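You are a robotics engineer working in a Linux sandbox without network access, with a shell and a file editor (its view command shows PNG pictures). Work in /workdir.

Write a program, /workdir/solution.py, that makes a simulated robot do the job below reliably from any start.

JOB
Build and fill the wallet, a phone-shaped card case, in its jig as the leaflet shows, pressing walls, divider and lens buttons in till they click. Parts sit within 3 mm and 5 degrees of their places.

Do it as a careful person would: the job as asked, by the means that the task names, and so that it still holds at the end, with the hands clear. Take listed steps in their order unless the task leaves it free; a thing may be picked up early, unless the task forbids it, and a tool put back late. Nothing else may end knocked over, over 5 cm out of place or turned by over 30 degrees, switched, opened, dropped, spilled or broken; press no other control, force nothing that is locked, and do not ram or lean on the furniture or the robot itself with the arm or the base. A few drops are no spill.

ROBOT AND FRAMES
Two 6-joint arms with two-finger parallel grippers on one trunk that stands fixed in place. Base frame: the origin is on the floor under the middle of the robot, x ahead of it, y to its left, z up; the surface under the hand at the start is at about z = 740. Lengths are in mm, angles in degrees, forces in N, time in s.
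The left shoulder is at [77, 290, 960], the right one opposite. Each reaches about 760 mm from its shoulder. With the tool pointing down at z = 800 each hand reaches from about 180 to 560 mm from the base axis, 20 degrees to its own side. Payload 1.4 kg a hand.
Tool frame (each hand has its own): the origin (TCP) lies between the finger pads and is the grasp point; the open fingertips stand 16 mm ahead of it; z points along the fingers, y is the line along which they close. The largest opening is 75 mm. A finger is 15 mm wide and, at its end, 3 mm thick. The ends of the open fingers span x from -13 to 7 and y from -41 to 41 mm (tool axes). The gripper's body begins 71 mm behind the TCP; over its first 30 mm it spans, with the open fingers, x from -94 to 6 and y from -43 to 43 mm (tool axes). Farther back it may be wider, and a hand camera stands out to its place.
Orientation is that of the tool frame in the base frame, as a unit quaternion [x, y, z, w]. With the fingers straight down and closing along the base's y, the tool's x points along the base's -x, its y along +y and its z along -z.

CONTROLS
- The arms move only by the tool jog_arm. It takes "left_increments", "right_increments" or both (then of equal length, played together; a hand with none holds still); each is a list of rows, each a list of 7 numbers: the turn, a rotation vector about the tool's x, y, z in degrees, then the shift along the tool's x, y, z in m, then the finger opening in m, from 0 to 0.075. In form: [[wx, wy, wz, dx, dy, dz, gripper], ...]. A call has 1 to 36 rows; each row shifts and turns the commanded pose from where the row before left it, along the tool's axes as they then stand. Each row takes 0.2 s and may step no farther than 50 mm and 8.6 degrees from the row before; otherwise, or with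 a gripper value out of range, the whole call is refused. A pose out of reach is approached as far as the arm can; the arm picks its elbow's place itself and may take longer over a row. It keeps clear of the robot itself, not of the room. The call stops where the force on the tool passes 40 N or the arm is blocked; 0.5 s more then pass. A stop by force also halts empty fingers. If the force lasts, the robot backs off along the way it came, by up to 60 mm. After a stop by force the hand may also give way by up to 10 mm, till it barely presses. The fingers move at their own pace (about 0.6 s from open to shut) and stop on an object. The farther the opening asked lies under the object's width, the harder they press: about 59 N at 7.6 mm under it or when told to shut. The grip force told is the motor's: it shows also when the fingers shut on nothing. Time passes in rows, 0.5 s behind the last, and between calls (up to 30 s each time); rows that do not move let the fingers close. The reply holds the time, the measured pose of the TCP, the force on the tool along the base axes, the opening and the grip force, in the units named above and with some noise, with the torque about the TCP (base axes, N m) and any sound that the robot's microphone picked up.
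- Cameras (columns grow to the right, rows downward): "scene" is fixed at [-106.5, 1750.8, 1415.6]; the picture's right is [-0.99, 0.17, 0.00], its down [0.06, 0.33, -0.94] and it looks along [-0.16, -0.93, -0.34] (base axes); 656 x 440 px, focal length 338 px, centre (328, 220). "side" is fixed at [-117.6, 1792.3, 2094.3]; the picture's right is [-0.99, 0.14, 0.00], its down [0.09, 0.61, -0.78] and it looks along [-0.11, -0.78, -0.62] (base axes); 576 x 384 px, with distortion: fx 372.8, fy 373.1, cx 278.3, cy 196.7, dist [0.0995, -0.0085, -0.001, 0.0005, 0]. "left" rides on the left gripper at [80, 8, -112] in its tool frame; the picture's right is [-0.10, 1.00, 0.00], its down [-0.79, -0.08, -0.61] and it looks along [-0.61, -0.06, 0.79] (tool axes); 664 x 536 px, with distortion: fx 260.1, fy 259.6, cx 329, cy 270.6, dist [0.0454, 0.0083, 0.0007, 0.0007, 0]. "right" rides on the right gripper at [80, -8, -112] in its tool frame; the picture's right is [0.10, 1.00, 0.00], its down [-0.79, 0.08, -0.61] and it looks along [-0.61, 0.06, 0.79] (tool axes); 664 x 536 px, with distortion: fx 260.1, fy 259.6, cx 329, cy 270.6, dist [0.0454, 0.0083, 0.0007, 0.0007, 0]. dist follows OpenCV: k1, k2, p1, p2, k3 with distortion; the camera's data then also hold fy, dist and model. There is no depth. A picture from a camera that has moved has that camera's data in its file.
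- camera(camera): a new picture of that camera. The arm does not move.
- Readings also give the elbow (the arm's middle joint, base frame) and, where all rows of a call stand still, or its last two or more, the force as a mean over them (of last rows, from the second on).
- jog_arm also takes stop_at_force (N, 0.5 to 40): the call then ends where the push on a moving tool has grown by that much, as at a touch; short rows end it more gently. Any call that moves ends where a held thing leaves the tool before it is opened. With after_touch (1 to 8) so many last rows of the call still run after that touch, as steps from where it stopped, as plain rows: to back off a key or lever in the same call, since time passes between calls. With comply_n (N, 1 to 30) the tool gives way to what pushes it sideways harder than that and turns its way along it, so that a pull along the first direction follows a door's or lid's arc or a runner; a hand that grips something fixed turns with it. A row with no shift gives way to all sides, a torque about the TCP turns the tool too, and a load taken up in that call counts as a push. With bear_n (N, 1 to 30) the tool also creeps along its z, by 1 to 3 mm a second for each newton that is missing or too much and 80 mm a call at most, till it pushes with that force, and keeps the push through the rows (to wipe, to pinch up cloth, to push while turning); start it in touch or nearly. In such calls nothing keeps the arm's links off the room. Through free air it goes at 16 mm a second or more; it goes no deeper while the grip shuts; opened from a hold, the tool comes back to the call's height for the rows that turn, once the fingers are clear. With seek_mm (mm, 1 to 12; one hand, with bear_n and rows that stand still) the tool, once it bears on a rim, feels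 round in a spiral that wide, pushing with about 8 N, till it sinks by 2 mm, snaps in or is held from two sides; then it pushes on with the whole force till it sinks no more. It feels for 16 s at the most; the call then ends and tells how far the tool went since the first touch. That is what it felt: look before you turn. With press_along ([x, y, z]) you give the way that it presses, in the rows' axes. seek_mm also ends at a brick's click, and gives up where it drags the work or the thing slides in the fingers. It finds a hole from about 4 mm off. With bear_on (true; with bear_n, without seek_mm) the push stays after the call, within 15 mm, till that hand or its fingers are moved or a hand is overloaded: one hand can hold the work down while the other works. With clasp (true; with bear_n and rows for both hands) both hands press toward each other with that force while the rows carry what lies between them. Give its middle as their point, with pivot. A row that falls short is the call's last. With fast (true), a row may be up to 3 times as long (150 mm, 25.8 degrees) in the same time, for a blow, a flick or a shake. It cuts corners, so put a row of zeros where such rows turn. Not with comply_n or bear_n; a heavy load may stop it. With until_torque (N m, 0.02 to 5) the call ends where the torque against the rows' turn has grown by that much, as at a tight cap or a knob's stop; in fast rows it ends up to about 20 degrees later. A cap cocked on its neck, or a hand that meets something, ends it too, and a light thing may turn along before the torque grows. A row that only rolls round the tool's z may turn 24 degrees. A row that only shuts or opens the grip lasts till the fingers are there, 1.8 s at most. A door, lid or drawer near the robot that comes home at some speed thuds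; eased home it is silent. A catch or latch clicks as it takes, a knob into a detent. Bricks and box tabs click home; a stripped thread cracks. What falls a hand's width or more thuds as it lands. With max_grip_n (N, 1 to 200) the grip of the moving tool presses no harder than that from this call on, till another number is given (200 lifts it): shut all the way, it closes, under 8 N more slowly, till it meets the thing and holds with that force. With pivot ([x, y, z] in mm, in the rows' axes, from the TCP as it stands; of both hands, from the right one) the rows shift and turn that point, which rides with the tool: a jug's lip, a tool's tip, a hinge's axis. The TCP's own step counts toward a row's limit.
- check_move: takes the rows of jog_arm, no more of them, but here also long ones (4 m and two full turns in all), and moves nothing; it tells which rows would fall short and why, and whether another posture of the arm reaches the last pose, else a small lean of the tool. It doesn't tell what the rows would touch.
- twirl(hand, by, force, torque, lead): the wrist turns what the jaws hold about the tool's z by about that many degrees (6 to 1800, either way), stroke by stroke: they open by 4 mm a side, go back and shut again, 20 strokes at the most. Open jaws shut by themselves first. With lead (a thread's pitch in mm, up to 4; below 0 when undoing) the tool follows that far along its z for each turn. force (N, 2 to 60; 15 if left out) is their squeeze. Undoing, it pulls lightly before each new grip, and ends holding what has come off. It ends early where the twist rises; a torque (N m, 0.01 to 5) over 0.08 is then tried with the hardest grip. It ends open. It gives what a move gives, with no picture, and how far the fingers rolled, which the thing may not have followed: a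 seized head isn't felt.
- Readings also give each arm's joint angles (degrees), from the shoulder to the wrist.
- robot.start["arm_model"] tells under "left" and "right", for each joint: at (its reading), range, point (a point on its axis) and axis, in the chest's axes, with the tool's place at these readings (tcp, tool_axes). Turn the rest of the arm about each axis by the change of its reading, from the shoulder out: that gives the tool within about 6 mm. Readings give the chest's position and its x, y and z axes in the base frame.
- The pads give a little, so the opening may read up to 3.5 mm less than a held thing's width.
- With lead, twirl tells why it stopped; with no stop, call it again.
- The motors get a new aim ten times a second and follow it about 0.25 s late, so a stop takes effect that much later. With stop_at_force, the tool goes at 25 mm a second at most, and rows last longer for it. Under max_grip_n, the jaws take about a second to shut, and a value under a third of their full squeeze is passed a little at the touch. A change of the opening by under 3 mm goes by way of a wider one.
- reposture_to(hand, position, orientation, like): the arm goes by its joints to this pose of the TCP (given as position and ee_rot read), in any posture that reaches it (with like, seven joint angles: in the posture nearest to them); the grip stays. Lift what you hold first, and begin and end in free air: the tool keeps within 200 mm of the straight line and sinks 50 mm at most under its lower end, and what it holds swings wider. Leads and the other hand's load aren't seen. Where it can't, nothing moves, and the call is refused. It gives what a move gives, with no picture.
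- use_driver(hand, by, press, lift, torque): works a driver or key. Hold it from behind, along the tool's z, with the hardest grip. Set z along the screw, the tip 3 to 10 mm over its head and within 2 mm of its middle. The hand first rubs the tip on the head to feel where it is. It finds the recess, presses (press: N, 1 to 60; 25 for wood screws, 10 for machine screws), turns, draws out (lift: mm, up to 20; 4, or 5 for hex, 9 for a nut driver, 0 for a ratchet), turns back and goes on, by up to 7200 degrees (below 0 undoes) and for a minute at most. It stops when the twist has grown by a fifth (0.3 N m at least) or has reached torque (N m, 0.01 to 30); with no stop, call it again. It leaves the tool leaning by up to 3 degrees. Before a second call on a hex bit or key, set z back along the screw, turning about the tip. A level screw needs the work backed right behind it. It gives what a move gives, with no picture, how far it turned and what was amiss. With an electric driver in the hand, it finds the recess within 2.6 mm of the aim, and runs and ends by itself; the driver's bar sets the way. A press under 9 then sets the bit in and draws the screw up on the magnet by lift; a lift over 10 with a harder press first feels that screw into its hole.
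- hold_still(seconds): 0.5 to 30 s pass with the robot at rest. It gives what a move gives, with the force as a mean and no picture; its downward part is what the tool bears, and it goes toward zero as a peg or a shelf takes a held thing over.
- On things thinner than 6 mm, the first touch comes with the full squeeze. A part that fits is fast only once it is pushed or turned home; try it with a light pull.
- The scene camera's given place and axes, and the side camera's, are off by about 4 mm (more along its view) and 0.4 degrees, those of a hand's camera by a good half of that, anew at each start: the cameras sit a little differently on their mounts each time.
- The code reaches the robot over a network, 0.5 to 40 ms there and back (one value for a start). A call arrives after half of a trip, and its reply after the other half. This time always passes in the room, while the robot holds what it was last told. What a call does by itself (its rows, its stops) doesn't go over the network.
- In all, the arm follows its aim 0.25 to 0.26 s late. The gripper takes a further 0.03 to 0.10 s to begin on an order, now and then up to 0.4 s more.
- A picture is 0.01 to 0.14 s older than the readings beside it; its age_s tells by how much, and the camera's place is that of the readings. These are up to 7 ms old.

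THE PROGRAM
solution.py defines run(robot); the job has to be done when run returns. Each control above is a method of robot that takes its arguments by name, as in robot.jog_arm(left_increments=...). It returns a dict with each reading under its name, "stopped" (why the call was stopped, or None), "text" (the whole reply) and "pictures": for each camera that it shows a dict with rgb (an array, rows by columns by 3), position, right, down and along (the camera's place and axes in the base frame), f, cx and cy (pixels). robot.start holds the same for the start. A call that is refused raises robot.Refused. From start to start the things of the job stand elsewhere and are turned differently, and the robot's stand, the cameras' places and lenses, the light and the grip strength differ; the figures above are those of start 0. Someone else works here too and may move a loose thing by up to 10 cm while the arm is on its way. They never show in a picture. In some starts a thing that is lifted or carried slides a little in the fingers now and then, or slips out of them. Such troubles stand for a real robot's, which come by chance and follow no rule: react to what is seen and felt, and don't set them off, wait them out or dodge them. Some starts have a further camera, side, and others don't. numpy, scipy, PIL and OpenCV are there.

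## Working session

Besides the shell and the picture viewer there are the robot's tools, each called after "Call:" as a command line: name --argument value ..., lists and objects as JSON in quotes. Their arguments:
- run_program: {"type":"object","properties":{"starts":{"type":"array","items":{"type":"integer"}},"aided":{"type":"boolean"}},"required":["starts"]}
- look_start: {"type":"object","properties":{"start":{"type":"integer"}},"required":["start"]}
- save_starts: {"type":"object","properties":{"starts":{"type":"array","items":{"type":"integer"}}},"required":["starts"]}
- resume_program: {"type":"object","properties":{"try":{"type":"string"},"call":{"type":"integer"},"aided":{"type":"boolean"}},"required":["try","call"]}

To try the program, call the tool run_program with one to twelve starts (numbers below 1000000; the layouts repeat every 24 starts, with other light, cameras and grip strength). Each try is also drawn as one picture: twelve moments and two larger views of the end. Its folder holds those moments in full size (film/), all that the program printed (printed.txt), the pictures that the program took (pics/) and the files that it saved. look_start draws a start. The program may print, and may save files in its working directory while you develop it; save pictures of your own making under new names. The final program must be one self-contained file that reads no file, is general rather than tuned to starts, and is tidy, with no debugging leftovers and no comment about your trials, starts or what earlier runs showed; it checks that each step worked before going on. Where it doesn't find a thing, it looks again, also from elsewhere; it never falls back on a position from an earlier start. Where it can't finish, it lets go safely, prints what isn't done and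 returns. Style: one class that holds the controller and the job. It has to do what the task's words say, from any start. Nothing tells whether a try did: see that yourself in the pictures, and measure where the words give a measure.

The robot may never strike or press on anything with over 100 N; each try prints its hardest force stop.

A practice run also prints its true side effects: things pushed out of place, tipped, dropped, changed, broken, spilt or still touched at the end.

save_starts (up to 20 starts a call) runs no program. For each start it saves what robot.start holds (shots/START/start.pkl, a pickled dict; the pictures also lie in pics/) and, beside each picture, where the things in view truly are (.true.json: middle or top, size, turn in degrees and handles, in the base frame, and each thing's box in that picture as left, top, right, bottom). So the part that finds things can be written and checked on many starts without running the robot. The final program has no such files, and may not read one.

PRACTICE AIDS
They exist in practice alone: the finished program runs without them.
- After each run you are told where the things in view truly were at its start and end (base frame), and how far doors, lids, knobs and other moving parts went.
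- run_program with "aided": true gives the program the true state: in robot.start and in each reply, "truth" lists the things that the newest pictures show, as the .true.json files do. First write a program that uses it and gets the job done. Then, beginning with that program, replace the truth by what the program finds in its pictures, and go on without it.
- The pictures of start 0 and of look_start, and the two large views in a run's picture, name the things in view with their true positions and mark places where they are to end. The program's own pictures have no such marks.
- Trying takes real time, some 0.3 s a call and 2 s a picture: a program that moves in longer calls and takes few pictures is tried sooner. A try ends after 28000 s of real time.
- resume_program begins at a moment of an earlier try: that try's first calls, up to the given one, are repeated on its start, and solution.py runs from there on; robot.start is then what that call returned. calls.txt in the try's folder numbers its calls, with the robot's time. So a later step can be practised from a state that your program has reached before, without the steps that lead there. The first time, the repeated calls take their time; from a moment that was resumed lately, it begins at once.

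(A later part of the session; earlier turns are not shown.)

```bash
cd /workdir; cat src/e_ctrl.py
```

```text
# ---------------------------------------------------------------- the controller

class WalletBuilder:
    """Two arms, what is known about them and the parts, and the job."""

    def __init__(self, robot):
        self.robot, self.clicks, self.pops, self.reviewed_pops = robot, 0, 0, 0
        self.arms = [Record(name=name, side=side, own=slice(first, first + len(ARM_DOUBT)), q=None,
                            lag=np.zeros(6), opening=75., held=None)
                     for name, side, first in (('left', 1, 3), ('right', -1, 3 + len(ARM_DOUBT)))]
        self.errors = np.r_[450, 0, -90, np.zeros(2 * len(ARM_DOUBT))]
        self.doubt = np.diag(np.r_[300, 300, 90, ARM_DOUBT, ARM_DOUBT] ** 2)
        self.note(robot.start)
        for arm in self.arms:
            self.forget_aim(arm)
            read = make_view(robot.start['pictures'][arm.name]).read
            arm.mount = arm.given_mount = inv(arm_frames(arm.side, arm.q)[-1]) @ read
        self.board = Record(shape=board_shape(), pose=np.eye(4))
        self.back = Record(name='back', shape=back_shape(), pose=np.eye(4), seat=np.eye(4), done=True)
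        self.parts, self.scenery, self.overview = make_parts(self.back), [], []
        self.cover = next(part for part in self.parts if part.kind == 'cover')

    # ------------------------------------------------------------ where the hands are

    def listen(self, reply):
        """Counts the parts that were heard to click in and to pop loose."""
        heard = ' '.join(line for line in reply.get('text', '').splitlines() if line.startswith('heard'))
        self.clicks += heard.count('snap') + heard.count('click')
        self.pops += heard.count('pop')
        return reply

    def note(self, reply):
        """Takes over a reply's readings."""
        self.reply = self.listen(reply)
        for arm in self.arms:
            self.note_joints(arm, read_joints(arm.side, reply[arm.name + '_joint angles'], reply[arm.name + '_position']))
            arm.gap, arm.squeeze = reply[arm.name + '_finger_gap'], reply[arm.name + '_finger_force']
        self.carry()

    def note_joints(self, arm, q):
        """The farther an arm has moved, the less is left of what was learnt about it on the spot."""
        if arm.q is not None:
            moved = np.maximum(np.abs(q - arm.q) - .1, 0)
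            kept, k = np.exp(-(moved + moved.mean()) / 60), np.arange(len(self.errors))[arm.own][PLAY]
            self.errors[k] *= kept
            self.doubt[k] *= kept[:, None]
            self.doubt[:, k] *= kept
            self.doubt[k, k] += ARM_DOUBT[PLAY] ** 2 * (1 - kept ** 2)
        arm.q = q

    def carry(self):
        for arm in self.arms:
            if arm.held:
                arm.held.pose = self.tool(arm) @ arm.hold

    def other(self, arm):
        return self.arms[arm is self.arms[0]]

    def board_pose(self, errors=None):
        x, y, angle = (self.errors if errors is None else errors)[:3]
        return frame((x, y, 0), rot((0, 0, angle)))

    def tool(self, arm, q=None, errors=None):
        """Where the tool truly is at the joint readings q."""
        q, errors = arm.q if q is None else q, self.errors if errors is None else errors
        own = errors[arm.own]
        return inv(self.board_pose(errors)) @ shift(*own[-3:]) @ arm_frames(arm.side, q + joint_error(own, q, arm.pull))[-1]

    def joints(self, arm, pose):
        """The joint readings at which the tool truly has this pose."""
        own = self.errors[arm.own]
        true = arm_joints(arm.side, shift(*-own[-3:]) @ self.board_pose() @ pose)
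        return true - joint_error(own, true - joint_error(own, true, arm.pull), arm.pull)

    def jacobian(self, arm, point):
        return np.kron(np.eye(2), self.board_pose()[:3, :3].T) @ arm_jacobian(arm.side, arm.q, point)

    # ------------------------------------------------------------ looking

    def things(self, but=None):
        return [self.board, self.back] + [part for part in self.parts if part.pose is not None and part is not but]

    def picture(self, arm):
        view = make_view(self.listen(self.robot.camera(camera=arm.name))['pictures'][arm.name])
        view.pose = self.tool(arm) @ arm.mount
        for hand in self.arms:
            hide_hand(view, inv(self.tool(hand)) @ view.pose, hand.gap, hand is arm)
        return view

    def look(self, arm):
        view = self.picture(arm)
        self.locate(arm, view)
        return view

    def sensitivity(self, arm):
        """How the camera's pose changes with each of the errors."""
        camera, H = self.tool(arm) @ arm.mount, np.zeros((6, len(self.errors)))
        for k in (0, 1, 2, *np.arange(len(self.errors))[arm.own]):
            H[:, k] = offset(self.tool(arm, errors=self.errors + .01 * np.eye(len(self.errors))[k]) @ arm.mount, camera) / .01
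        return H

    def marks(self):
        return [self.board, self.back] + [part for part in self.parts if part.landmark]

    def locate(self, arm, view, start=None):
        """Finds from the board's edges where the camera was, and learns from that how the joints err."""
        guess, H = self.tool(arm) @ arm.mount, self.sensitivity(arm)
        upset = np.zeros(len(self.errors))
        upset[:3], upset[np.arange(len(self.errors))[arm.own][PLAY]] = (4, 4, 1), .5
        best = None
        for doubt in (self.doubt, self.doubt + np.diag(upset ** 2)):
            spread = H @ doubt @ H.T + np.diag([.2 ** 2] * 3 + [.05 ** 2] * 3)
            found = search_camera(view, guess if start is None else start, guess, spread, self.marks(), self.things())
            if best is None or found.trust > best[0].trust + .1:
                best = found, doubt, spread
            if best[0].trust > .6:
                break
        found, doubt, spread = best
        view.pose, view.trust = guess, found.trust
        if found.trust > .4:
            gain = doubt @ H.T @ np.linalg.inv(spread)
            self.doubt = doubt - gain @ (spread - np.linalg.inv(found.weight)) @ gain.T
            for _ in range(3):
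                self.errors = self.errors + gain @ offset(found.pose, self.tool(arm) @ arm.mount)
            view.pose = found.pose
            self.carry()

    def search_table(self, arm, view):
        """Locates a view by searching the whole table for the board."""
        guess, spread, best = view.pose, np.diag((12., 12, 12, 3, 3, 2)) ** 2, Record(trust=0.)
        for moved in search_board(view, self.things()):
            start = inv(moved) @ guess
            best = max(best, search_camera(view, start, start, spread, self.marks(), self.things()), key=lambda v: v.trust)
            if best.trust > .6:
                break
        if best.trust > .5:
            H, d = self.sensitivity(arm), offset(best.pose, guess)
            if d @ np.linalg.solve(H @ self.doubt @ H.T + np.eye(6), d) > 30 or self.doubt[0, 0] > 1e4:
                board = self.board_pose() @ guess @ inv(best.pose)
                self.errors[:3] = *board[:2, 3], heading(board)
                self.doubt[:3], self.doubt[:, :3] = 0, 0
                self.doubt[:3, :3] = np.diag((25., 25, 4)) ** 2
            self.locate(arm, view, best.pose)
        return view.trust > .5

    def find_board(self, arm):
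        """Looks for the board from high above, from one place after another."""
        arm.opening = arm.opening if arm.held else 10.
        self.rest(self.other(arm))
        for x, y, angle in ((400, 90, 0), (350, 200, -25), (420, 0, 0), (300, 120, 0), (400, 300, 20)):
            self.travel(arm, inv(self.board_pose()) @ shift(x, y * arm.side, 985) @ turn(z=angle * arm.side) @ DOWN)
            if self.search_table(arm, self.picture(arm)):
                return True
        return False

    def calibrate(self, arm):
        """Finds the fingertips in the hand's camera, against the white back."""
        self.rest(self.other(arm))
        best = 0.
        for x, y, angle in ((-12, -10, 90), (-40, -10, 90), (15, -10, 90), (-20, 0, 90 - 40 * arm.side)):
            arm.opening = 60.
            self.travel(arm, shift(x, y, 805) @ turn(z=angle) @ turn(y=-15) @ DOWN)
            shots = [(self.look(arm), arm.gap)]
            self.set_opening(arm, 10)
            shots.append((self.picture(arm), arm.gap))
            mount, share = fit_mount(arm.given_mount, shots)
            if share > best:
                arm.mount, best = mount, share
            self.locate(arm, shots[1][0])
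            if best > .6:
                break
        return best

    def inspect(self, point, distance, arms=None, sights=((0, 0, 1),), unlike=()):
        """Looks at a point from about this far and from one of the directions sights, but unlike the views given."""
        options = []
        for arm, angle, tilt, aside in itertools.product(arms or self.arms, range(-30, 211, 30), range(-15, 61, 15), (-.5, 0, .5)):
            spot = apply(arm.mount, distance * unit(np.array((aside, -.42, 1))))
            pose = shift(*point) @ turn(z=angle) @ turn(y=-tilt) @ DOWN @ shift(*-spot)
            sight = unit((pose @ arm.mount)[:3, 3] - point)
            cost = 12 * (1 - (np.array(sights) @ sight).max()) + abs(aside) + np.abs(self.joints(arm, pose) - arm.q).max() / 100
            cost += sum(6 * max(0, 1 - norm(sight - unit(view.pose[:3, 3] - point)) / .6) for view in unlike)
            options.append((cost + self.strain(arm, pose), arm, pose))
        for cost, arm, pose in sorted(options, key=lambda option: option[0]):
            points, other = apply(pose, self.body(arm, 10)), self.other(arm)
            if cost == np.inf or points[:, 2].min() < 782 or self.room(points, self.scenery) < 15:
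                continue
            if in_trunk(apply(self.board_pose(), np.linspace((pose @ arm.mount)[:3, 3], point - (0, 30, 0), 20))):
                continue
            if other.held and min(self.arms_apart(arm, q) for q in self.route(arm, pose)[::-2]) < 30:
                continue
            if not other.held:
                self.rest(other)
            arm.opening = 10.
            self.travel(arm, pose)
            return self.look(arm)
        return self.inspect(point, distance * 1.2, arms, sights, unlike) if distance < 450 else None

    def refit(self, part, views, belief, reaches=REACHES):
        """Fits a part to the views about its known pose."""
        return fit_shape(part.shape, part.pose, views, self.things(part), reaches, belief)

    def follow(self, host, views):
        """Refits a part that bears others. It has some play, and takes them along."""
        fit = self.refit(host, views, stiffness(host.pose, (.6, .6, .02), (1e-3, 1e-3, .3)), (2.5, 1.8, 1.3, 1.2))
        if fit.share > .4:
            moved = fit.pose @ inv(host.pose)
            for thing in [host] + [p for p in self.parts if p.done and (p.host is host or host is self.back)]:
                thing.pose = moved @ thing.pose

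    # ------------------------------------------------------------ moving

    def jog(self, arm, aims, **options):
        """Sends the arm's aim through these joint angles, a row or more for each. False where it was stopped. The robot
        rounds each row, so they are rounded here, and the next row makes up for it."""
        rows = []
        for aim in aims:
            arm.aim = np.clip(aim, *JOINT_RANGE.T)
            pose = arm_frames(arm.side, arm.aim)[-1]
            way = offset(pose, arm.sent)
            for left in range(int(max(norm(way[:3]) / 45, norm(way[3:]) / 8)) + 1, 0, -1):
                step = inv(arm.sent) @ pose
                spin, move = (rotvec(step) / left).round(2), (step[:3, 3] / left).round(1)
                arm.sent = arm.sent @ frame(move, rot(spin))
                rows.append([*spin, *move / 1000, arm.opening / 1000])
        for first in range(0, len(rows), 36):
            self.note(self.robot.jog_arm(**{arm.name + '_increments': np.array(rows[first:first + 36]).tolist()}, **options))
            if self.reply['stopped'] or 'short by' in self.reply['text']:
                self.forget_aim(arm)
                return False
        return True

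    def forget_aim(self, arm):
        arm.aim, arm.sent, arm.pull, arm.aim_known = arm.q, arm_frames(arm.side, arm.q)[-1], np.zeros(6), False

    def drive(self, arm, path):
        """Moves through joint readings in free air, leading each joint by the friction that holds it back."""
        q, aims = arm.q, [arm.aim]
        for goal in path:
            moves = np.abs(goal - q) > .1
            q, arm.pull = np.where(moves, goal, q), np.where(moves, np.sign(goal - q), arm.pull)
            aims.append(np.where(moves, q + arm.pull * FRICTION + arm.lag, aims[-1]))
        return self.jog(arm, aims[1:] + aims[-1:])

    def line(self, arm, start, end, step):
        """Joint readings along a straight line, step mm apart."""
        d = offset(end, start)
        n = int(max(norm(d[:3]), 5 * norm(d[3:])) / step) + 1
        return [self.joints(arm, nudge(start, d * (i + 1) / n)) for i in range(n)]

    def glide(self, arm, pose, step=8.):
        return self.drive(arm, self.line(arm, self.tool(arm), pose, step))

    def route(self, arm, pose):
        """Joint readings for the way to a pose: up, over everything, and down."""
        start, goal, points = self.tool(arm), self.joints(arm, pose), self.body(arm)
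        n = int(max(np.abs(goal - arm.q).max() / 7.5, norm(pose[:3, 3] - start[:3, 3]) / 40)) + 1
        over = [self.tool(arm, arm.q + (goal - arm.q) * i / n) for i in range(n + 1)]
        over = [shift(z=max(0, SAFE_Z - apply(T, points)[:, 2].min())) @ T for T in over]
        path = [self.joints(arm, T) for T in over]
        for i, T in enumerate(over[1:-1], 1):
            while meets_trunk(arm.side, path[i]) and T[2, 3] < 900:
                T = shift(z=15) @ T
                path[i] = self.joints(arm, T)
        return self.line(arm, start, over[0], 15) + path + path[-1:] + self.line(arm, over[-1], pose, 15)

    def travel(self, arm, pose):
        if not arm.aim_known:
            self.fix_aim(arm)
        return self.drive(arm, self.route(arm, pose))

    def fix_aim(self, arm):
        """Steps are told from the last aim, which a stop leaves unknown; a move to a given pose sets it again."""
        low = apply(self.tool(arm), self.body(arm))[:, 2].min()
        if low < SAFE_Z:
            self.glide(arm, shift(z=SAFE_Z - low) @ self.tool(arm))
        self.forget_aim(arm)
        try:
            self.note(self.robot.reposture_to(hand=arm.name, position=arm.sent[:3, 3].tolist(),
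                                              orientation=Rotation.from_matrix(arm.sent[:3, :3]).as_quat().tolist(),
                                              like=list(self.reply[arm.name + '_joint angles'])))
        except self.robot.Refused:
            return
        arm.aim_known = True

    def rest(self, arm):
        pose = inv(self.board_pose()) @ shift(250, 340 * arm.side, 960) @ DOWN
        if not near(self.tool(arm), pose, 40, 20):
            self.travel(arm, pose)

    def rock(self, arm, pose, point):
        """Goes exactly to a pose nearby. The joints stick and slip, so they are rocked to rest, in the way that
        moves this point of the tool least."""
        signs = np.array(list(itertools.product((-1, 1), repeat=6)))
        sway = signs * (.3 * FRICTION + .25) @ self.jacobian(arm, point).T * (1, 1, 2, 1, 1, 1)
        swing, arm.pull = signs[norm(sway).argmin()] * (FRICTION + .25), np.zeros(6)
        goal = self.joints(arm, pose)
        rocking = [swing * size * (-1) ** (i // 2) for i, size in enumerate(np.linspace(1.4, .5, 8))]
        if self.jog(arm, [goal + arm.lag + d for d in rocking + [0]]):
            arm.lag = np.clip(arm.lag + .3 * np.clip(goal - arm.q, -.6, .6), -1.5, 1.5)

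    def converge(self, arm, miss, pose, point, tries):
        """Rocks toward pose() till a picture confirms that miss() is under 1; it asks a little less with each try."""
        for attempt in range(tries):
            if miss() < 1 + attempt / tries / 2:
                self.look(arm)
                if miss() < 1 + attempt / tries / 2:
                    return True
            self.rock(arm, pose(), point)
        self.look(arm)
        return miss() < 2

    def settle(self, arm, pose, within, hold=TIP, tries=24):
        """Brings the tool to a pose, a frame on it within so many mm along the board's axes and degrees about them."""
        return self.converge(arm, lambda: np.abs(offset(self.tool(arm) @ hold, pose @ hold) / within).max(),
                             lambda: pose, hold[:3, 3], tries)

    def set_opening(self, arm, opening, **options):
        arm.opening = float(np.clip(opening, 0, 75))
        return self.jog(arm, [arm.aim], **options)

    def push(self, arm, newtons, point):
        """What to add to the aim for a point of the tool to press straight down with this force."""
        return -np.degrees(self.jacobian(arm, point)[2]) * newtons / 1000 / SPRING

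    # ------------------------------------------------------------ keeping clear

    def body(self, arm, gap=None):
        """Points on the hand and on what it holds, in the tool's frame."""
        points = hand_points(arm.gap if gap is None else gap)
        return points if arm.held is None else np.vstack([points, apply(arm.hold, arm.held.shape.points[::6])])

    def room(self, points, things):
        """How far these points stay from the table and from these things."""
        return min([points[:, 2].min() - TABLE_Z, 15.]
                   + [clearance(thing.shape, apply(inv(thing.pose), points)).min() for thing in things])

    def arms_apart(self, arm, q):
        """How far an arm at the joint readings q stays from the other one."""
        other, to_board = self.other(arm), inv(self.board_pose())
        hands = apply(self.tool(arm, q), hand_points(10)), apply(self.tool(other), self.body(other))
        links = apply(to_board, arm_spine(arm.side, q)), apply(to_board, arm_spine(other.side, other.q))
        return min(apart(*hands), apart(hands[0], links[1]) - 45, apart(links[0], hands[1]) - 45, apart(*links) - 90)

    def strain(self, arm, pose):
        """How unwelcome a tool pose is to the arm; infinite where it can't get there or 25 mm above."""
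        low = self.joints(arm, pose)
        if joint_room(low) < 2.5:
            return np.inf
        room = min(joint_room(low), joint_room(self.joints(arm, shift(z=25) @ pose)))
        return np.inf if room < 2.5 or meets_trunk(arm.side, low) else 30 / room
```

```bash
cd /workdir; sed -n 1,330p src/g_job.py
```

```text
    # ------------------------------------------------------------ touching down

    def height(self, arm, hold, goal):
        return (self.tool(arm) @ hold)[2, 3] - goal[2, 3]

    def land(self, arm, hold, goal, within, newtons, passing=None):
        """Lines a frame on the tool up over a goal, lowers it there and presses. With the shoulder doing that alone,
        the other joints stay stuck and the tool keeps its course. Something that stands beside the goal is passed
        farther out; a wrist joint then steers in. Gives the aim that lifts the tool again."""
        within, point = np.r_[within[:2], 1, 1.5, 1.5, within[2]], hold[:3, 3]
        J, (outward, clear) = self.jacobian(arm, point), passing or (np.zeros(2), 0)
        lift = np.eye(6)[1] / J[2, 1]
        effect = outward @ (J - np.outer(J @ lift, J[2]))[:2]
        joint = 4 if abs(effect[4]) > abs(effect[3]) / 2.2 else 3
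        steer = np.eye(6)[joint] / effect[joint] if passing else np.zeros(6)
        swerve = steer * min(0, clear * outward @ (J @ lift)[:2] - 2)

        def landing(move):
            return nudge(self.tool(arm) @ hold, J @ (move - (self.height(arm, hold, goal) + J[2] @ move) * lift))

        def miss():
            low_or_high = not clear + 1 < self.height(arm, hold, goal) < clear + 11
            return np.abs(offset(inv(goal) @ landing(swerve), np.eye(4)) / within).max() + 9 * low_or_high

        self.converge(arm, miss, lambda: nudge(goal, J @ ((clear + 6) * lift - swerve)) @ inv(hold), point, 20)
        start, raised = arm.aim - np.sign(lift) * FRICTION, arm.aim + np.sign(lift) * (FRICTION + .3)
        if passing:
            start, drawn = start - (self.height(arm, hold, goal) - clear + 2) * lift, 0
            self.jog(arm, [(arm.aim + start) / 2, start, start])
            self.look(arm)
            if self.height(arm, hold, goal) > clear - .4:
                return raised
            for _ in range(4):
                astray = outward @ (landing(np.zeros(6)) - goal)[:2, 3]
                if abs(astray) > .35:
                    way = np.sign(-astray * steer)
                    start, drawn = start - .8 * astray * steer + (way - drawn) * FRICTION, way
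                    self.jog(arm, [start, start])
        low, press = start - self.height(arm, hold, goal) * lift, self.push(arm, newtons, point)
        self.jog(arm, [start, (start + low) / 2, low, low + press / 2, low + press])
        heights = [np.inf, np.inf, self.height(arm, hold, goal)]
        while .6 < heights[-1] < heights[-3] - .4 and arm.aim_known:
            self.jog(arm, [arm.aim - 1.4 * lift] * 2)
            heights.append(self.height(arm, hold, goal))
        return raised

    def press(self, arm, point, clicks):
        """Pushes harder with a point of the tool, by up to 6 N, till more than so many clicks have been heard."""
        for _ in range(3):
            if self.clicks == clicks:
                self.jog(arm, [arm.aim + self.push(arm, 2, point)] * 2)

    def unload(self, arm):
        self.jog(arm, [arm.q + arm.lag] * 2)

    def rise(self, arm, mm=25):
        self.glide(arm, shift(z=mm) @ self.tool(arm), 5)

    # ------------------------------------------------------------ taking and putting

    def holding(self, arm, width):
        return width - 4 < arm.gap < width + 4 and arm.gap > 1.2

    def ease_shut(self, arm, opening, enough):
        for _ in range(4):
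            if arm.gap > enough:
                self.set_opening(arm, opening, max_grip_n=6)

    def close_on(self, arm, part, grasp):
        """Shuts the fingers on a part, slowly. They centre and square it; the rest of its pose stays as it was."""
        part.landmark = part.on_stand = part.examined = False
        self.overview = []
        self.ease_shut(arm, grasp.width - 3, grasp.width + .5)
        if arm.gap < grasp.width - 2:
            return False
        d = offset(inv(self.tool(arm)) @ part.pose @ grasp.grip, grasp.hold @ grasp.grip)
        self.set_opening(arm, 0, max_grip_n=HANDLING[part.kind].grip)
        if not self.holding(arm, grasp.width):
            return False
        arm.held, arm.grasp = part, grasp
        arm.hold = nudge(grasp.hold @ grasp.grip, d * (1, 0, 1, 0, 1, 0)) @ inv(grasp.grip)
        return True

    def respin(self, part, grasp, pose):
        """Of a part's equal poses, takes the one that this grasp at this tool pose means."""
        part.pose = min((part.pose @ spin for spin in spins(part)), key=lambda T: norm(offset(T, pose @ grasp.hold)[3:]))

    def take(self, part, way):
        """Picks a part up. False where it isn't where it was seen or the fingers miss it."""
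        arm, grasp, flat = way.arm, way.grasp, HANDLING[part.kind].flat
        self.respin(part, grasp, way.take.pose)
        relative, arm.opening = inv(part.pose) @ way.take.pose, way.take.opening
        self.rest(self.other(arm))
        if not self.travel(arm, shift(z=18) @ way.take.pose):
            return False
        part.landmark = False
        if not self.confirm(part, self.look(arm)):
            return False
        part.landmark, pose, across = True, part.pose @ relative, (way.take.opening - grasp.width) / 5
        self.glide(arm, shift(z=4) @ pose, 5)
        self.look(arm)
        if flat and grasp.grip[2, 3] >= 0:
            tips = grasp.hold @ grasp.grip
            self.land(arm, tips, shift(z=-.3) @ pose @ tips, (1.5, across, 2), 2)
        else:
            self.settle(arm, pose, np.r_[np.abs(pose[:2, :2]) @ (1.5, across), .6, 2, 2, 2])
        miss = offset(self.tool(arm) @ TIP, pose @ TIP)
        if norm(miss[:3]) < 4.5 and miss[2] < 1.1 and norm(miss[3:]) < 6 and self.close_on(arm, part, grasp):
            self.rise(arm, 22)
            return self.measure(arm)
        part.landmark = part.examined = False
        if flat and arm.gap < grasp.width - 2:
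            self.rise(arm)
        else:
            self.let_go(arm, way.take.opening)
        return False

    def let_go(self, arm, opening):
        """Opens the fingers, a little at least, and rises. They may overshoot, and catch something on their way back."""
        arm.held = None
        self.set_opening(arm, max(opening, arm.gap + 5))
        if arm.squeeze > 4:
            self.set_opening(arm, arm.gap + 10)
        self.rise(arm)

    def still_held(self, arm):
        if not self.holding(arm, arm.grasp.width):
            part, arm.held = arm.held, None
            self.lose(part)
            self.set_opening(arm, 20)
        return arm.held is not None

    def measure(self, arm, watched=False, doubtful=False):
        """Finds how the part lies in the fingers; False if it is gone. The hand's own camera can't tell a slide along
        its view. If watched, the other hand's camera looks for one; a small one counts only where the hold is doubtful."""
        part, views = arm.held, []
        if not self.still_held(arm):
            return False
        if watched:
            sights = [unit(self.tool(arm)[:3, 1] * side + (0, 0, .9)) for side in (-1, 1)]
            views = [self.inspect(middle(part), 190, [self.other(arm)], sights)]
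        views = [view for view in views if view and view.trust > .4] + [self.look(arm)]
        axes, reaches = frame(R=self.tool(arm)[:3, :3]), (4, 3, 2, 1.5, 1.2, 1.2)
        fit = free = self.refit(part, views[-1:], stiffness(axes, (1.5, .4, .15), (.7, .4, .7)), reaches)
        if len(views) > 1:
            free = self.refit(part, views, stiffness(axes, (1.5, .4, 1.5), (.7, 3, .7)), reaches)
        if free.share < .45:
            free = max([free] + self.slipped(arm, views), key=lambda f: f.share - .15 * (f is not free))
        if free.share > .4 and (doubtful or not near(free.pose @ arm.grasp.grip, fit.pose @ arm.grasp.grip, 2.8, 2.5)):
            fit = free
        if fit.share > .4:
            part.pose, arm.hold = fit.pose, inv(self.tool(arm)) @ fit.pose
        self.rest(self.other(arm))
        return self.still_held(arm)

    def slipped(self, arm, views):
        """Fits of the held part from poses to which it may have slid or swung between the pads."""
        part, tool = arm.held, self.tool(arm)
        belief = stiffness(frame(R=tool[:3, :3]), (4, .6, 3), (1.5, 6, 1.5))
        seeds = [tool @ TIP @ shift(x, 0, z) @ turn(y=swing) @ inv(TIP) @ arm.hold
                 for x, z, swing in itertools.product((-6, 0, 6), (0, 4), (-20, -8, 0, 8, 20))]
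        return [fit_shape(part.shape, seed, views, self.things(part), (6, 4, 3, 2, 1.5, 1.2, 1.2), belief) for seed in seeds]

    def hand_over(self, way):
        """Passes the held part to the other hand. Gives the arm that holds it in the end, if any."""
        giver, taker, grasp = way.arm, self.other(way.arm), way.second
        part, taker.opening = giver.held, grasp.width + 14
        self.travel(giver, way.meeting @ inv(giver.hold))
        if not self.measure(giver):
            return None
        self.travel(taker, part.pose @ inv(grasp.hold) @ shift(z=-70))
        for back in (30, 0):
            views = [self.look(giver), self.look(taker)]
            fit = self.refit(part, views, stiffness(frame(R=self.tool(giver)[:3, :3]), (2, .7, 2), (1, 3, 1)))
            if fit.share < .4 or not self.still_held(giver):
                self.rest(taker)
                return giver if giver.held else None
            part.pose, giver.hold = fit.pose, inv(self.tool(giver)) @ fit.pose
            self.glide(taker, part.pose @ inv(grasp.hold) @ shift(z=-back), 6)
        self.look(taker)
        self.settle(taker, part.pose @ inv(grasp.hold), np.array((1.2, 1.2, 1.2, 2, 2, 2)))
        giver.held = None
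        if not self.close_on(taker, part, grasp):
            giver.held, taker.opening = part, grasp.width + 14
            giver, taker = taker, giver
        self.set_opening(giver, giver.gap + 14)
        self.glide(giver, self.tool(giver) @ shift(z=-60))
        self.rest(giver)
        return taker

    def fingers_below(self, arm):
        """How far the fingers reach below the held part's underside."""
        return max(0, -apply(inv(arm.hold), hand_points(arm.gap))[:, 2].min())

    def lower_in(self, arm, goal):
        """Lowers the held part into its seat at this goal, and clicks it in if it is made for that. False where it
        meets the rim; it is then lifted again."""
        part, handling, clicks = arm.held, HANDLING[arm.held.kind], self.clicks
        above = self.land(arm, arm.hold, goal @ shift(z=handling.lead), handling.aim, handling.push, squeeze_past(part))
        if self.clicks == clicks:
            self.follow(part.host, [self.look(arm)])
        miss = misplaced(part, seat_of(part))
        aside, sunk = np.abs(miss[:2]).max(), handling.lead - miss[2]
        if handling.clicks:
            if aside < min(.8 + sunk, 2.5):
                self.press(arm, arm.hold[:3, 3], clicks)
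            good = self.clicks > clicks and sunk > -1.5
        else:
            good = aside < 2 and sunk > 1.4 if part.kind == 'insert' else aside < 1.2 and abs(miss[5]) < 1
        self.jog(arm, [arm.q + arm.lag if good else above] * 2)
        return good

    def hover_over(self, arm, goal):
        """Holds a thin part just over its seat at this goal, with the fingers clear of everything."""
        handling = HANDLING[arm.held.kind]
        pose = shift(z=handling.lead + self.fingers_below(arm)) @ goal @ inv(arm.hold)
        return self.settle(arm, pose, np.r_[handling.aim[:2], 1, 2, 2, handling.aim[2]], arm.hold, 40)

    def put(self, arm, put):
        """Puts the held part in its seat. False where it doesn't go in; it is then still held, unless it was lost."""
        part, handling = arm.held, HANDLING[arm.held.kind]
        spin = inv(seat_of(part)) @ put.goal
        self.travel(arm, shift(z=handling.lead + 14) @ put.goal @ inv(arm.hold))
        for attempt, aside in enumerate(SEARCH):
            if not (self.measure(arm, True, attempt > 0) if attempt % 4 == 0 else self.still_held(arm)):
                return False
            if attempt == 0:
                self.follow(part.host, [self.look(arm)])
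            goal = seat_of(part) @ spin
            if handling.flat:
                good = self.hover_over(arm, goal)
            else:
                good = self.lower_in(arm, goal if part.kind == 'cover' else goal @ shift(*aside))
            if good and self.still_held(arm):
                self.let_go(arm, put.opening)
                part.pose = seat_of(part) @ spin
                return True
        self.rise(arm, 15)
        return False

    def set_down(self, arm, put):
        """Sets the held part down on a free spot."""
        part = arm.held
        self.travel(arm, shift(z=14) @ put.goal @ inv(arm.hold))
        if self.measure(arm):
            self.land(arm, arm.hold, shift(z=self.fingers_below(arm)) @ put.goal, (3, 3, 5), 1)
            self.unload(arm)
            self.let_go(arm, put.opening)
            part.pose = put.goal

    def lay_aside(self, arm):
        """Sets the held part down wherever that is easiest."""
        part, grasp = arm.held, Record(hold=arm.hold, width=arm.grasp.width)
        put = self.best_putting(part, grasp, self.puttings(part, arm, grasp, self.spots(part)))
        if put.cost < np.inf:
            self.set_down(arm, put)
        else:
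            self.let_go(arm, arm.gap + 10)

    def touch(self, part, grips, opening, within, newtons):
        """Sets the fingertips down in the handiest of these grips. Gives the arm, and the grip in its tool's frame."""
        options = []
        for arm, grip, tilt in itertools.product(self.arms, grips, (0, -7.5, 7.5, 15, 22.5, 30)):
            pose = grip @ leaning(tilt)
            cramped = self.room(apply(shift(z=1) @ pose, hand_points(opening)), self.things(part)) < 0
            options.append((awkward(pose) + self.strain(arm, pose) + (tilt / 15) ** 2 + 20 * cramped, arm, grip, pose))
        _, arm, grip, pose = min(options, key=lambda option: option[0])
        arm.opening, tips = opening, inv(pose) @ grip
        self.rest(self.other(arm))
        self.travel(arm, shift(z=12) @ pose)
        self.look(arm)
        self.land(arm, tips, grip, within, newtons)
        return arm, tips

    def rub(self, part, stroke):
        """Presses lightly on a part with shut fingertips and draws it by a stroke (x, y)."""
        top = apply(part.pose, (0, 0, 4 if part.kind == 'cover' else part.shape.hi[2]))
        arm, tips = self.touch(part, [shift(*top) @ turn(z=angle) for angle in range(0, 360, 45)], 0., (2, 2, 5), 1.5)
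        J = self.jacobian(arm, tips[:3, 3])
        move = np.linalg.solve(J, np.r_[stroke, 0, 0, 0, 0])
        move += np.degrees(unit(stroke) @ J[:2]) * 1.2 / 1000 / SPRING + np.tanh(move / .05) * FRICTION / 2
        self.jog(arm, [arm.aim + share * move for share in (.4, .6, .8, 1, 1)])
        self.unload(arm)
        self.rise(arm)

    def tuck(self, part, miss, axis):
        """Closes the fingers across a pocket along one of its axes, which pushes a sim or the pin off the rim. They
        pass over a sim that is in; the pin stands higher, and is only met by the finger on its side."""
        width, centre = (part.shape.hi - part.shape.lo)[axis], np.r_[miss[:2] / 2, POCKET]
        end = width + 2 if part.kind == 'pin' else width - 2.5
        if part.kind == 'pin':
            centre[axis] = (part.shape.hi + part.shape.lo)[axis] / 2 - 1.5 * np.sign(miss[axis])
        grips = [seat_of(part) @ shift(*centre) @ turn(z=90 * (axis - 1) + flip) for flip in (0, 180)]
        arm, _ = self.touch(part, grips, max(width + 2 * abs(miss[axis]) + 2, end + 5), (1.5, .4, 1.5), 1)
        self.ease_shut(arm, end, end + .4)
        self.rise(arm)

    def press_home(self, part, firmly):
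        """Presses on a part that should be clicked in; on the cover, where that lies over it."""
        covered, clicks = self.cover.done and part.kind != 'lens', self.clicks
        top = np.r_[part.pose[:2, 3], self.cover.pose[2, 3] + 4 if covered else part.pose[2, 3] + part.shape.hi[2]]
        turns = range(0, 360, 45 if covered or part.kind == 'lens' else 180)
        arm, tips = self.touch(part, [shift(*top) @ turn(z=heading(part.pose) + angle) for angle in turns], 0., (2, 1, 5), 2)
        if firmly:
            self.press(arm, tips[:3, 3], clicks)
        self.unload(arm)
        self.rise(arm)

    # ------------------------------------------------------------ the job

    def sight(self, part):
        """How far a part that was let go is off its seat; None where it isn't near. A small part's tilt shows only
        from low down."""
        part.landmark, place = False, middle(part)
        if part.kind in ('sim', 'pin'):
            views = [self.inspect(place, 160, sights=[unit(side * np.array(way) + (0, 0, .55)) for side in (-1, 1)])
                     for way in ((0, 0, 0), (1, 0, 0), (0, 1, 0))]
            views, free = [view for view in views if view and view.trust > .4], ((2, 2, .6), (6, 6, 3))
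            self.last_views = views
        else:
            views, free = self.close_ups(place, 160), ((2, 2, 1), 3)
        self.follow(part.host, views)
        seeds = [seat_of(part) @ shift(x, y) for x, y in ((0, 0), (3, 3), (-3, 3), (3, -3), (-3, -3))]
        fit = max((fit_shape(part.shape, seed, views, self.things(part), REACHES, stiffness(seed, *free)) for seed in seeds),
                  key=lambda f: f.share * f.count ** .25)
        if fit.share < .45:
            self.lose(part)
            return None
        part.pose = fit.pose
```

```bash
cd /workdir; sed -n 330,445p src/g_job.py; cat src/d_grasp.py
```

```text
        part.pose = fit.pose
        return misplaced(part, seat_of(part))

    def seated(self, part, patience):
        """Checks by sight that a loose-fitting part sits in its seat, and moves it there if it is close. A sim or
        the pin may lie with an edge on its pocket's rim; it is then off the middle, and tilted."""
        (mm, degrees), small, tucked = HANDLING[part.kind].fit, part.kind in ('sim', 'pin'), np.zeros(2)
        for attempt in range(6):
            miss = self.sight(part)
            if miss is None or norm(miss[:3]) > (4.5 if small else 9):
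                return False
            sits = norm(miss[:3]) < mm and norm(miss[3:]) < degrees + (tucked.sum() + patience) / 2
            excess = np.abs(miss[:2]) + (0, .1 * abs(miss[5])) - (.75, .5) - np.minimum(.3 * tucked + .1 * patience, .55)
            excess += np.maximum(np.abs(miss[[4, 3]]) - 2.5, 0) / 3
            if sits and (excess.max() < 0 or not small):
                part.pose = seat_of(part) @ shift(*miss[:2]) @ turn(z=miss[5])
                return True
            if attempt == 5 or not (small or part.kind in ('card', 'cover')):
                break
            if small:
                tucked[excess.argmax()] += 1
                self.tuck(part, miss, excess.argmax())
            else:
                self.rub(part, -seat_of(part)[:2, :2] @ miss[:2])
        return False

    def secure(self, thorough=False):
        """A clicked part pops loose at a light knock from the side. For each pop, the parts are pressed till one clicks
        again; where none does, they are looked at, and one that is out of its seat is to be put in anew. Two pops may
        be heard as one, so a thorough round presses all parts."""
        fast = [part for part in self.parts if part.done and HANDLING[part.kind].clicks]
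        for attempt, part in itertools.product(range(5), sorted(fast[::-1], key=lambda part: part.kind == 'lens')):
            self.clicks = min(self.clicks, self.pops + sum(other.done for other in fast))
            if self.clicks - self.pops == sum(other.done for other in fast) and not (thorough and attempt == 0):
                return
            if attempt == 2 and (part.kind == 'lens' or not self.cover.done):
                part.done = part.landmark = self.seated(part, 0)
            elif part.done and not (self.cover.done and part.name == 'divider'):
                self.press_home(part, attempt % 2)

    def park(self, part):
        if self.examine(part):
            way = self.plan_parking(part)
            if way.cost == np.inf:
                part.examined = False
            elif self.take(part, way):
                self.set_down(way.arm, way.put)

    def install(self, part):
        for attempt in range(10):
            if not self.examine(part):
                return False
            way = self.plan_to_seat(part)
            if way.cost == np.inf:
                self.park(part)
            elif way.take.blockers + way.put.blockers:
                self.park((way.take.blockers + way.put.blockers)[0])
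            elif self.take(part, way):
                arm = self.hand_over(way) if way.second else way.arm
                if arm and (arm is not way.arm) == bool(way.second) and self.put(arm, way.put):
                    part.done = part.landmark = HANDLING[part.kind].clicks or self.seated(part, attempt)
                    if part.done:
                        return True
                elif arm and arm.held:
                    self.lay_aside(arm)
        return False

    def prepare(self):
        if not all(self.find_board(arm) for arm in self.arms):
            return False
        for arm in self.arms:
            self.calibrate(arm)
        self.take_stock()
        return True

    def review(self):
        """Before the cover goes on and at the end: makes sure of all that is in so far and can still be seen."""
        if self.pops > self.reviewed_pops:
            self.secure(thorough=True)
        self.reviewed_pops = self.pops
        for part in self.parts:
            if part.done and (part.kind == 'cover' or part.kind in ('sim', 'pin') and not self.cover.done):
                part.done = part.landmark = self.seated(part, 4)

    def build(self):
        """Puts the parts in, in the leaflet's order."""
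        for _ in range(2 * len(self.parts)):
            if all(part.done for part in self.parts) or next(p for p in self.parts if not p.done) is self.cover:
                self.review()
            waiting = [part for part in self.parts if not part.done]
            if not waiting or not self.install(waiting[0]):
                return
            self.secure()

    def withdraw(self):
        for arm in sorted(self.arms, key=lambda arm: arm.held is None):
            if arm.held:
                self.lay_aside(arm)
            self.rest(arm)

    def work(self):
        """Does the job, and tells what is left of it."""
        try:
            if self.prepare():
                self.build()
        except self.robot.Refused as refusal:
            print('A move was refused:', refusal)
            for arm in self.arms:
                self.forget_aim(arm)
        self.withdraw()
        missing = [part.name for part in self.parts if not part.done]
        missing += ['a part that popped loose'] * (self.clicks - self.pops < sum(HANDLING[p.kind].clicks and p.done for p in self.parts))
        print('Not done: ' + ', '.join(missing) if missing else 'The wallet is built and filled.')


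# ---------------------------------------------------------------- grasps

SAFE_Z = 795.
SEARCH = ((0, 0), (0, 0), (0, -1), (0, 0), (1.2, 0), (-1.2, 0), (0, 1), (2, 0), (-2, 0), (0, 0), (1, -1.5), (-1, 1.5))

# For each kind of part: the grip in N; how high over its seat it first meets the rim; the push that takes it in;
# how well it is lined up (mm along and across, degrees); and how well it must sit in the end (mm, degrees).
HANDLING = {kind: Record(grip=grip, lead=lead, push=push, aim=np.array(aim), fit=fit,
                         clicks=kind in ('strip', 'end', 'lens'), flat=kind in ('pin', 'sim', 'card'))
            for kind, grip, lead, push, aim, fit in (
                ('insert', 30, 2.6, 2.5, (.7, .7, .7), (1.6, 2.5)), ('pin', 18, POCKET + 1.6, 0, (.45, .35, 1.5), (1.4, 4)),
                ('sim', 18, POCKET + 1.6, 0, (.5, .35, 1), (1.4, 3)), ('strip', 50, 2.4, 3, (.8, .7, .5), (2.2, 3.5)),
                ('end', 50, 2.4, 3, (.8, .7, .8), (2.2, 3.5)), ('card', 20, 10.5, 0, (1, 1, 1), (2.2, 3.5)),
                ('cover', 50, LIP / 2, 1, (.9, .9, .6), (1.8, 2)), ('lens', 35, 4, 3, (.7, .7, 10), (2.2, 4.5)))}


def spins(part):
    """The turns that leave a part as it was."""
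    return [turn(z=angle) for angle in range(0, 360, {'strip': 180, 'lens': 15}.get(part.kind, 360))]


def pinches(part):
    """Where the fingertips may hold a part, as (grip, width, cost). The grip is a frame at the fingers' ends, with
    y along their closing and z back toward the hand."""
    depths = ((-1.3, 0), (.1, 6))
    if part.kind == 'insert':
        found = [(shift(0, y, 2.3) @ turn(z=90), 36.1, abs(y) / 8) for y in (-16, -8, 0, 8)] + [(shift(-2, 0, 2.3), 58.1, .5)]
    elif part.kind == 'pin':
        found = [(shift(z=z / 2), 10, cost) for z, cost in depths]
    elif part.kind == 'sim':
        found = [(shift(z=z) @ turn(z=angle), width, cost + angle / 20) for z, cost in depths for angle, width in ((0, 15), (90, 25))]
    elif part.kind == 'card':
        found = [(shift(x, 0, z), 54, cost + abs(x) / 8) for z, cost in depths for x in (-15, 0, 15)]
    elif part.kind == 'cover':
        found = [(shift(56, 0, 5.5) @ turn(z=90), 26, 0), (shift(56, 0, 5.5), 54, 1)]
    elif part.kind == 'lens':
        found = [(shift(z=2), 16.9, 0)]
    else:
        half, inner = part.shape.hi[0], 14.3 if 'grey' in part.name else WALL / 2
        found = [(shift(x, (inner - WALL / 2) / 2, z), inner + WALL / 2, (x / 14) ** 2 + z / 2)
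                 for x in np.arange(-40, 41, 8) if abs(x) < half - 12 for z in (2.2, part.shape.hi[2] / 2 + .1)]
        if part.kind == 'strip':
            top = part.shape.hi[2]
            found += [(shift(x, 0, top / 2) @ turn(x=90) @ shift(z=.7 - WALL / 2), top, abs(x) / 30)
                      for x in ((-48, -14, 14, 48) if half > 50 else (-24, -18, 18, 24))]
    both_ways = part.kind not in ('strip', 'lens')
    return [(grip @ turn(z=flip), width, cost) for grip, width, cost in found
            for flip in (0, 180) if not flip or both_ways or abs(grip[2, 2]) < .5]


def leaning(tilt):
    """The tool's pose in a grip; tilt leans the hand toward its camera. The fingers' lowest corner is level with the grip."""
    x, sin, cos = (PAD - 3) * np.tanh(tilt / 12), np.sin(np.radians(tilt)), np.cos(np.radians(tilt))
    return shift(z=3 * cos + PAD * abs(sin) - x * sin) @ turn(y=-tilt) @ DOWN @ shift(-x, 0, 3 - FINGER_END)


def grasps(part):
    """All ways to hold a part; hold is its pose in the tool's frame."""
    tilts = np.arange(-90, 91, 7.5) if part.kind == 'lens' else np.arange(-37.5, 46, 7.5)
    return [Record(grip=grip, hand=leaning(tilt), hold=inv(grip @ leaning(tilt)), width=width, cost=cost)
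            for grip, width, cost in pinches(part) for tilt in tilts]


def twists(part):
    """How far the fingers may be askew on a loose part, which then turns to fit them, and the cost of that."""
    turns = [(0, 0)]
    if part.kind in ('strip', 'end') and not part.done:
        turns += [(-12, 0), (12, 0), (-24, 0), (24, 0), (0, -15), (0, 15), (-15, -15), (-15, 15), (15, -15), (15, 15)]
    return [(turn(x=roll) @ turn(z=yaw), (roll / 10) ** 2 + (yaw / 6) ** 2) for roll, yaw in turns]


def awkward(pose):
    """How unwelcome a tool pose's lean is."""
    tilt, roll = np.degrees(np.arcsin(np.clip((-pose[2, 0], pose[2, 1]), -1, 1)))
    return np.inf if pose[2, 2] > -.55 else (tilt / 20) ** 2 + (roll / 15) ** 2


def middle(part):
    return apply(part.pose, (part.shape.lo + part.shape.hi) / 2)


def seat_of(part):
    """Where a part belongs, given where the part that bears it truly sits."""
    return part.host.pose @ inv(part.host.seat) @ part.seat if part.host.done else part.seat


def misplaced(part, goal):
    """The nudge, in the goal's axes, from there to the part; a turn that leaves it as it was doesn't count."""
    d = min((offset(inv(goal) @ part.pose @ spin, np.eye(4)) for spin in spins(part)), key=lambda d: abs(d[5]))
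    return d * (1, 1, 1, 1, 1, part.kind != 'lens')


def squeeze_past(part):
    """A wall passes those before it with hardly any room. Gives the way outward from them, and how high it then
    still is over its slot."""
    top = WALL_HEIGHT if part.kind == 'end' else DIVIDER_HEIGHT
    return (unit(part.seat[:2, 3]), top - TAB_HEIGHT) if 'wall' in part.name else None


def heights(points, things):
    """The height of the topmost surface at these places."""
    above = np.array((0, 0, 1e6))
    rays = unit(np.c_[points[:, :2], np.full(len(points), BOARD_Z)] - above)
    depth = np.full(len(rays), 1e7)
    for thing in things:
        cast(thing.shape, apply(inv(thing.pose), above), rays @ thing.pose[:3, :3], depth)
    return np.maximum(above[2] + depth * rays[:, 2], TABLE_Z)


def resting(shape, pose, things, freedom=(.5, .5)):
    """The pose let down on the things below it; it may tip about its level x and y by freedom radians."""
    centre, skin = (shape.lo + shape.hi) / 2, shape.points
    skin = np.vstack([skin, skin * (1, 1, 0)]) if shape.hi[2] < 1.2 else skin
    for _ in range(2):
        points, mid = apply(pose, skin), apply(pose, centre)
        axes = rot((0, 0, np.degrees(np.arctan2(pose[1, 0], pose[0, 0]))))
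        x, y, _ = ((points - mid) @ axes).T
        best = linprog((1, 0, 0), -np.c_[np.ones(len(x)), y, -x], points[:, 2] - heights(points, things),
                       bounds=[(None, None)] + [(-f / 2, f / 2) for f in freedom]).x
        pose = nudge(pose @ shift(*centre), np.r_[0, 0, best[0], axes @ np.degrees((*best[1:], 0))]) @ shift(*-centre)
    return pose


def apart(a, b):
    """The least distance between two sets of points."""
    return cdist(a, b).min()
```

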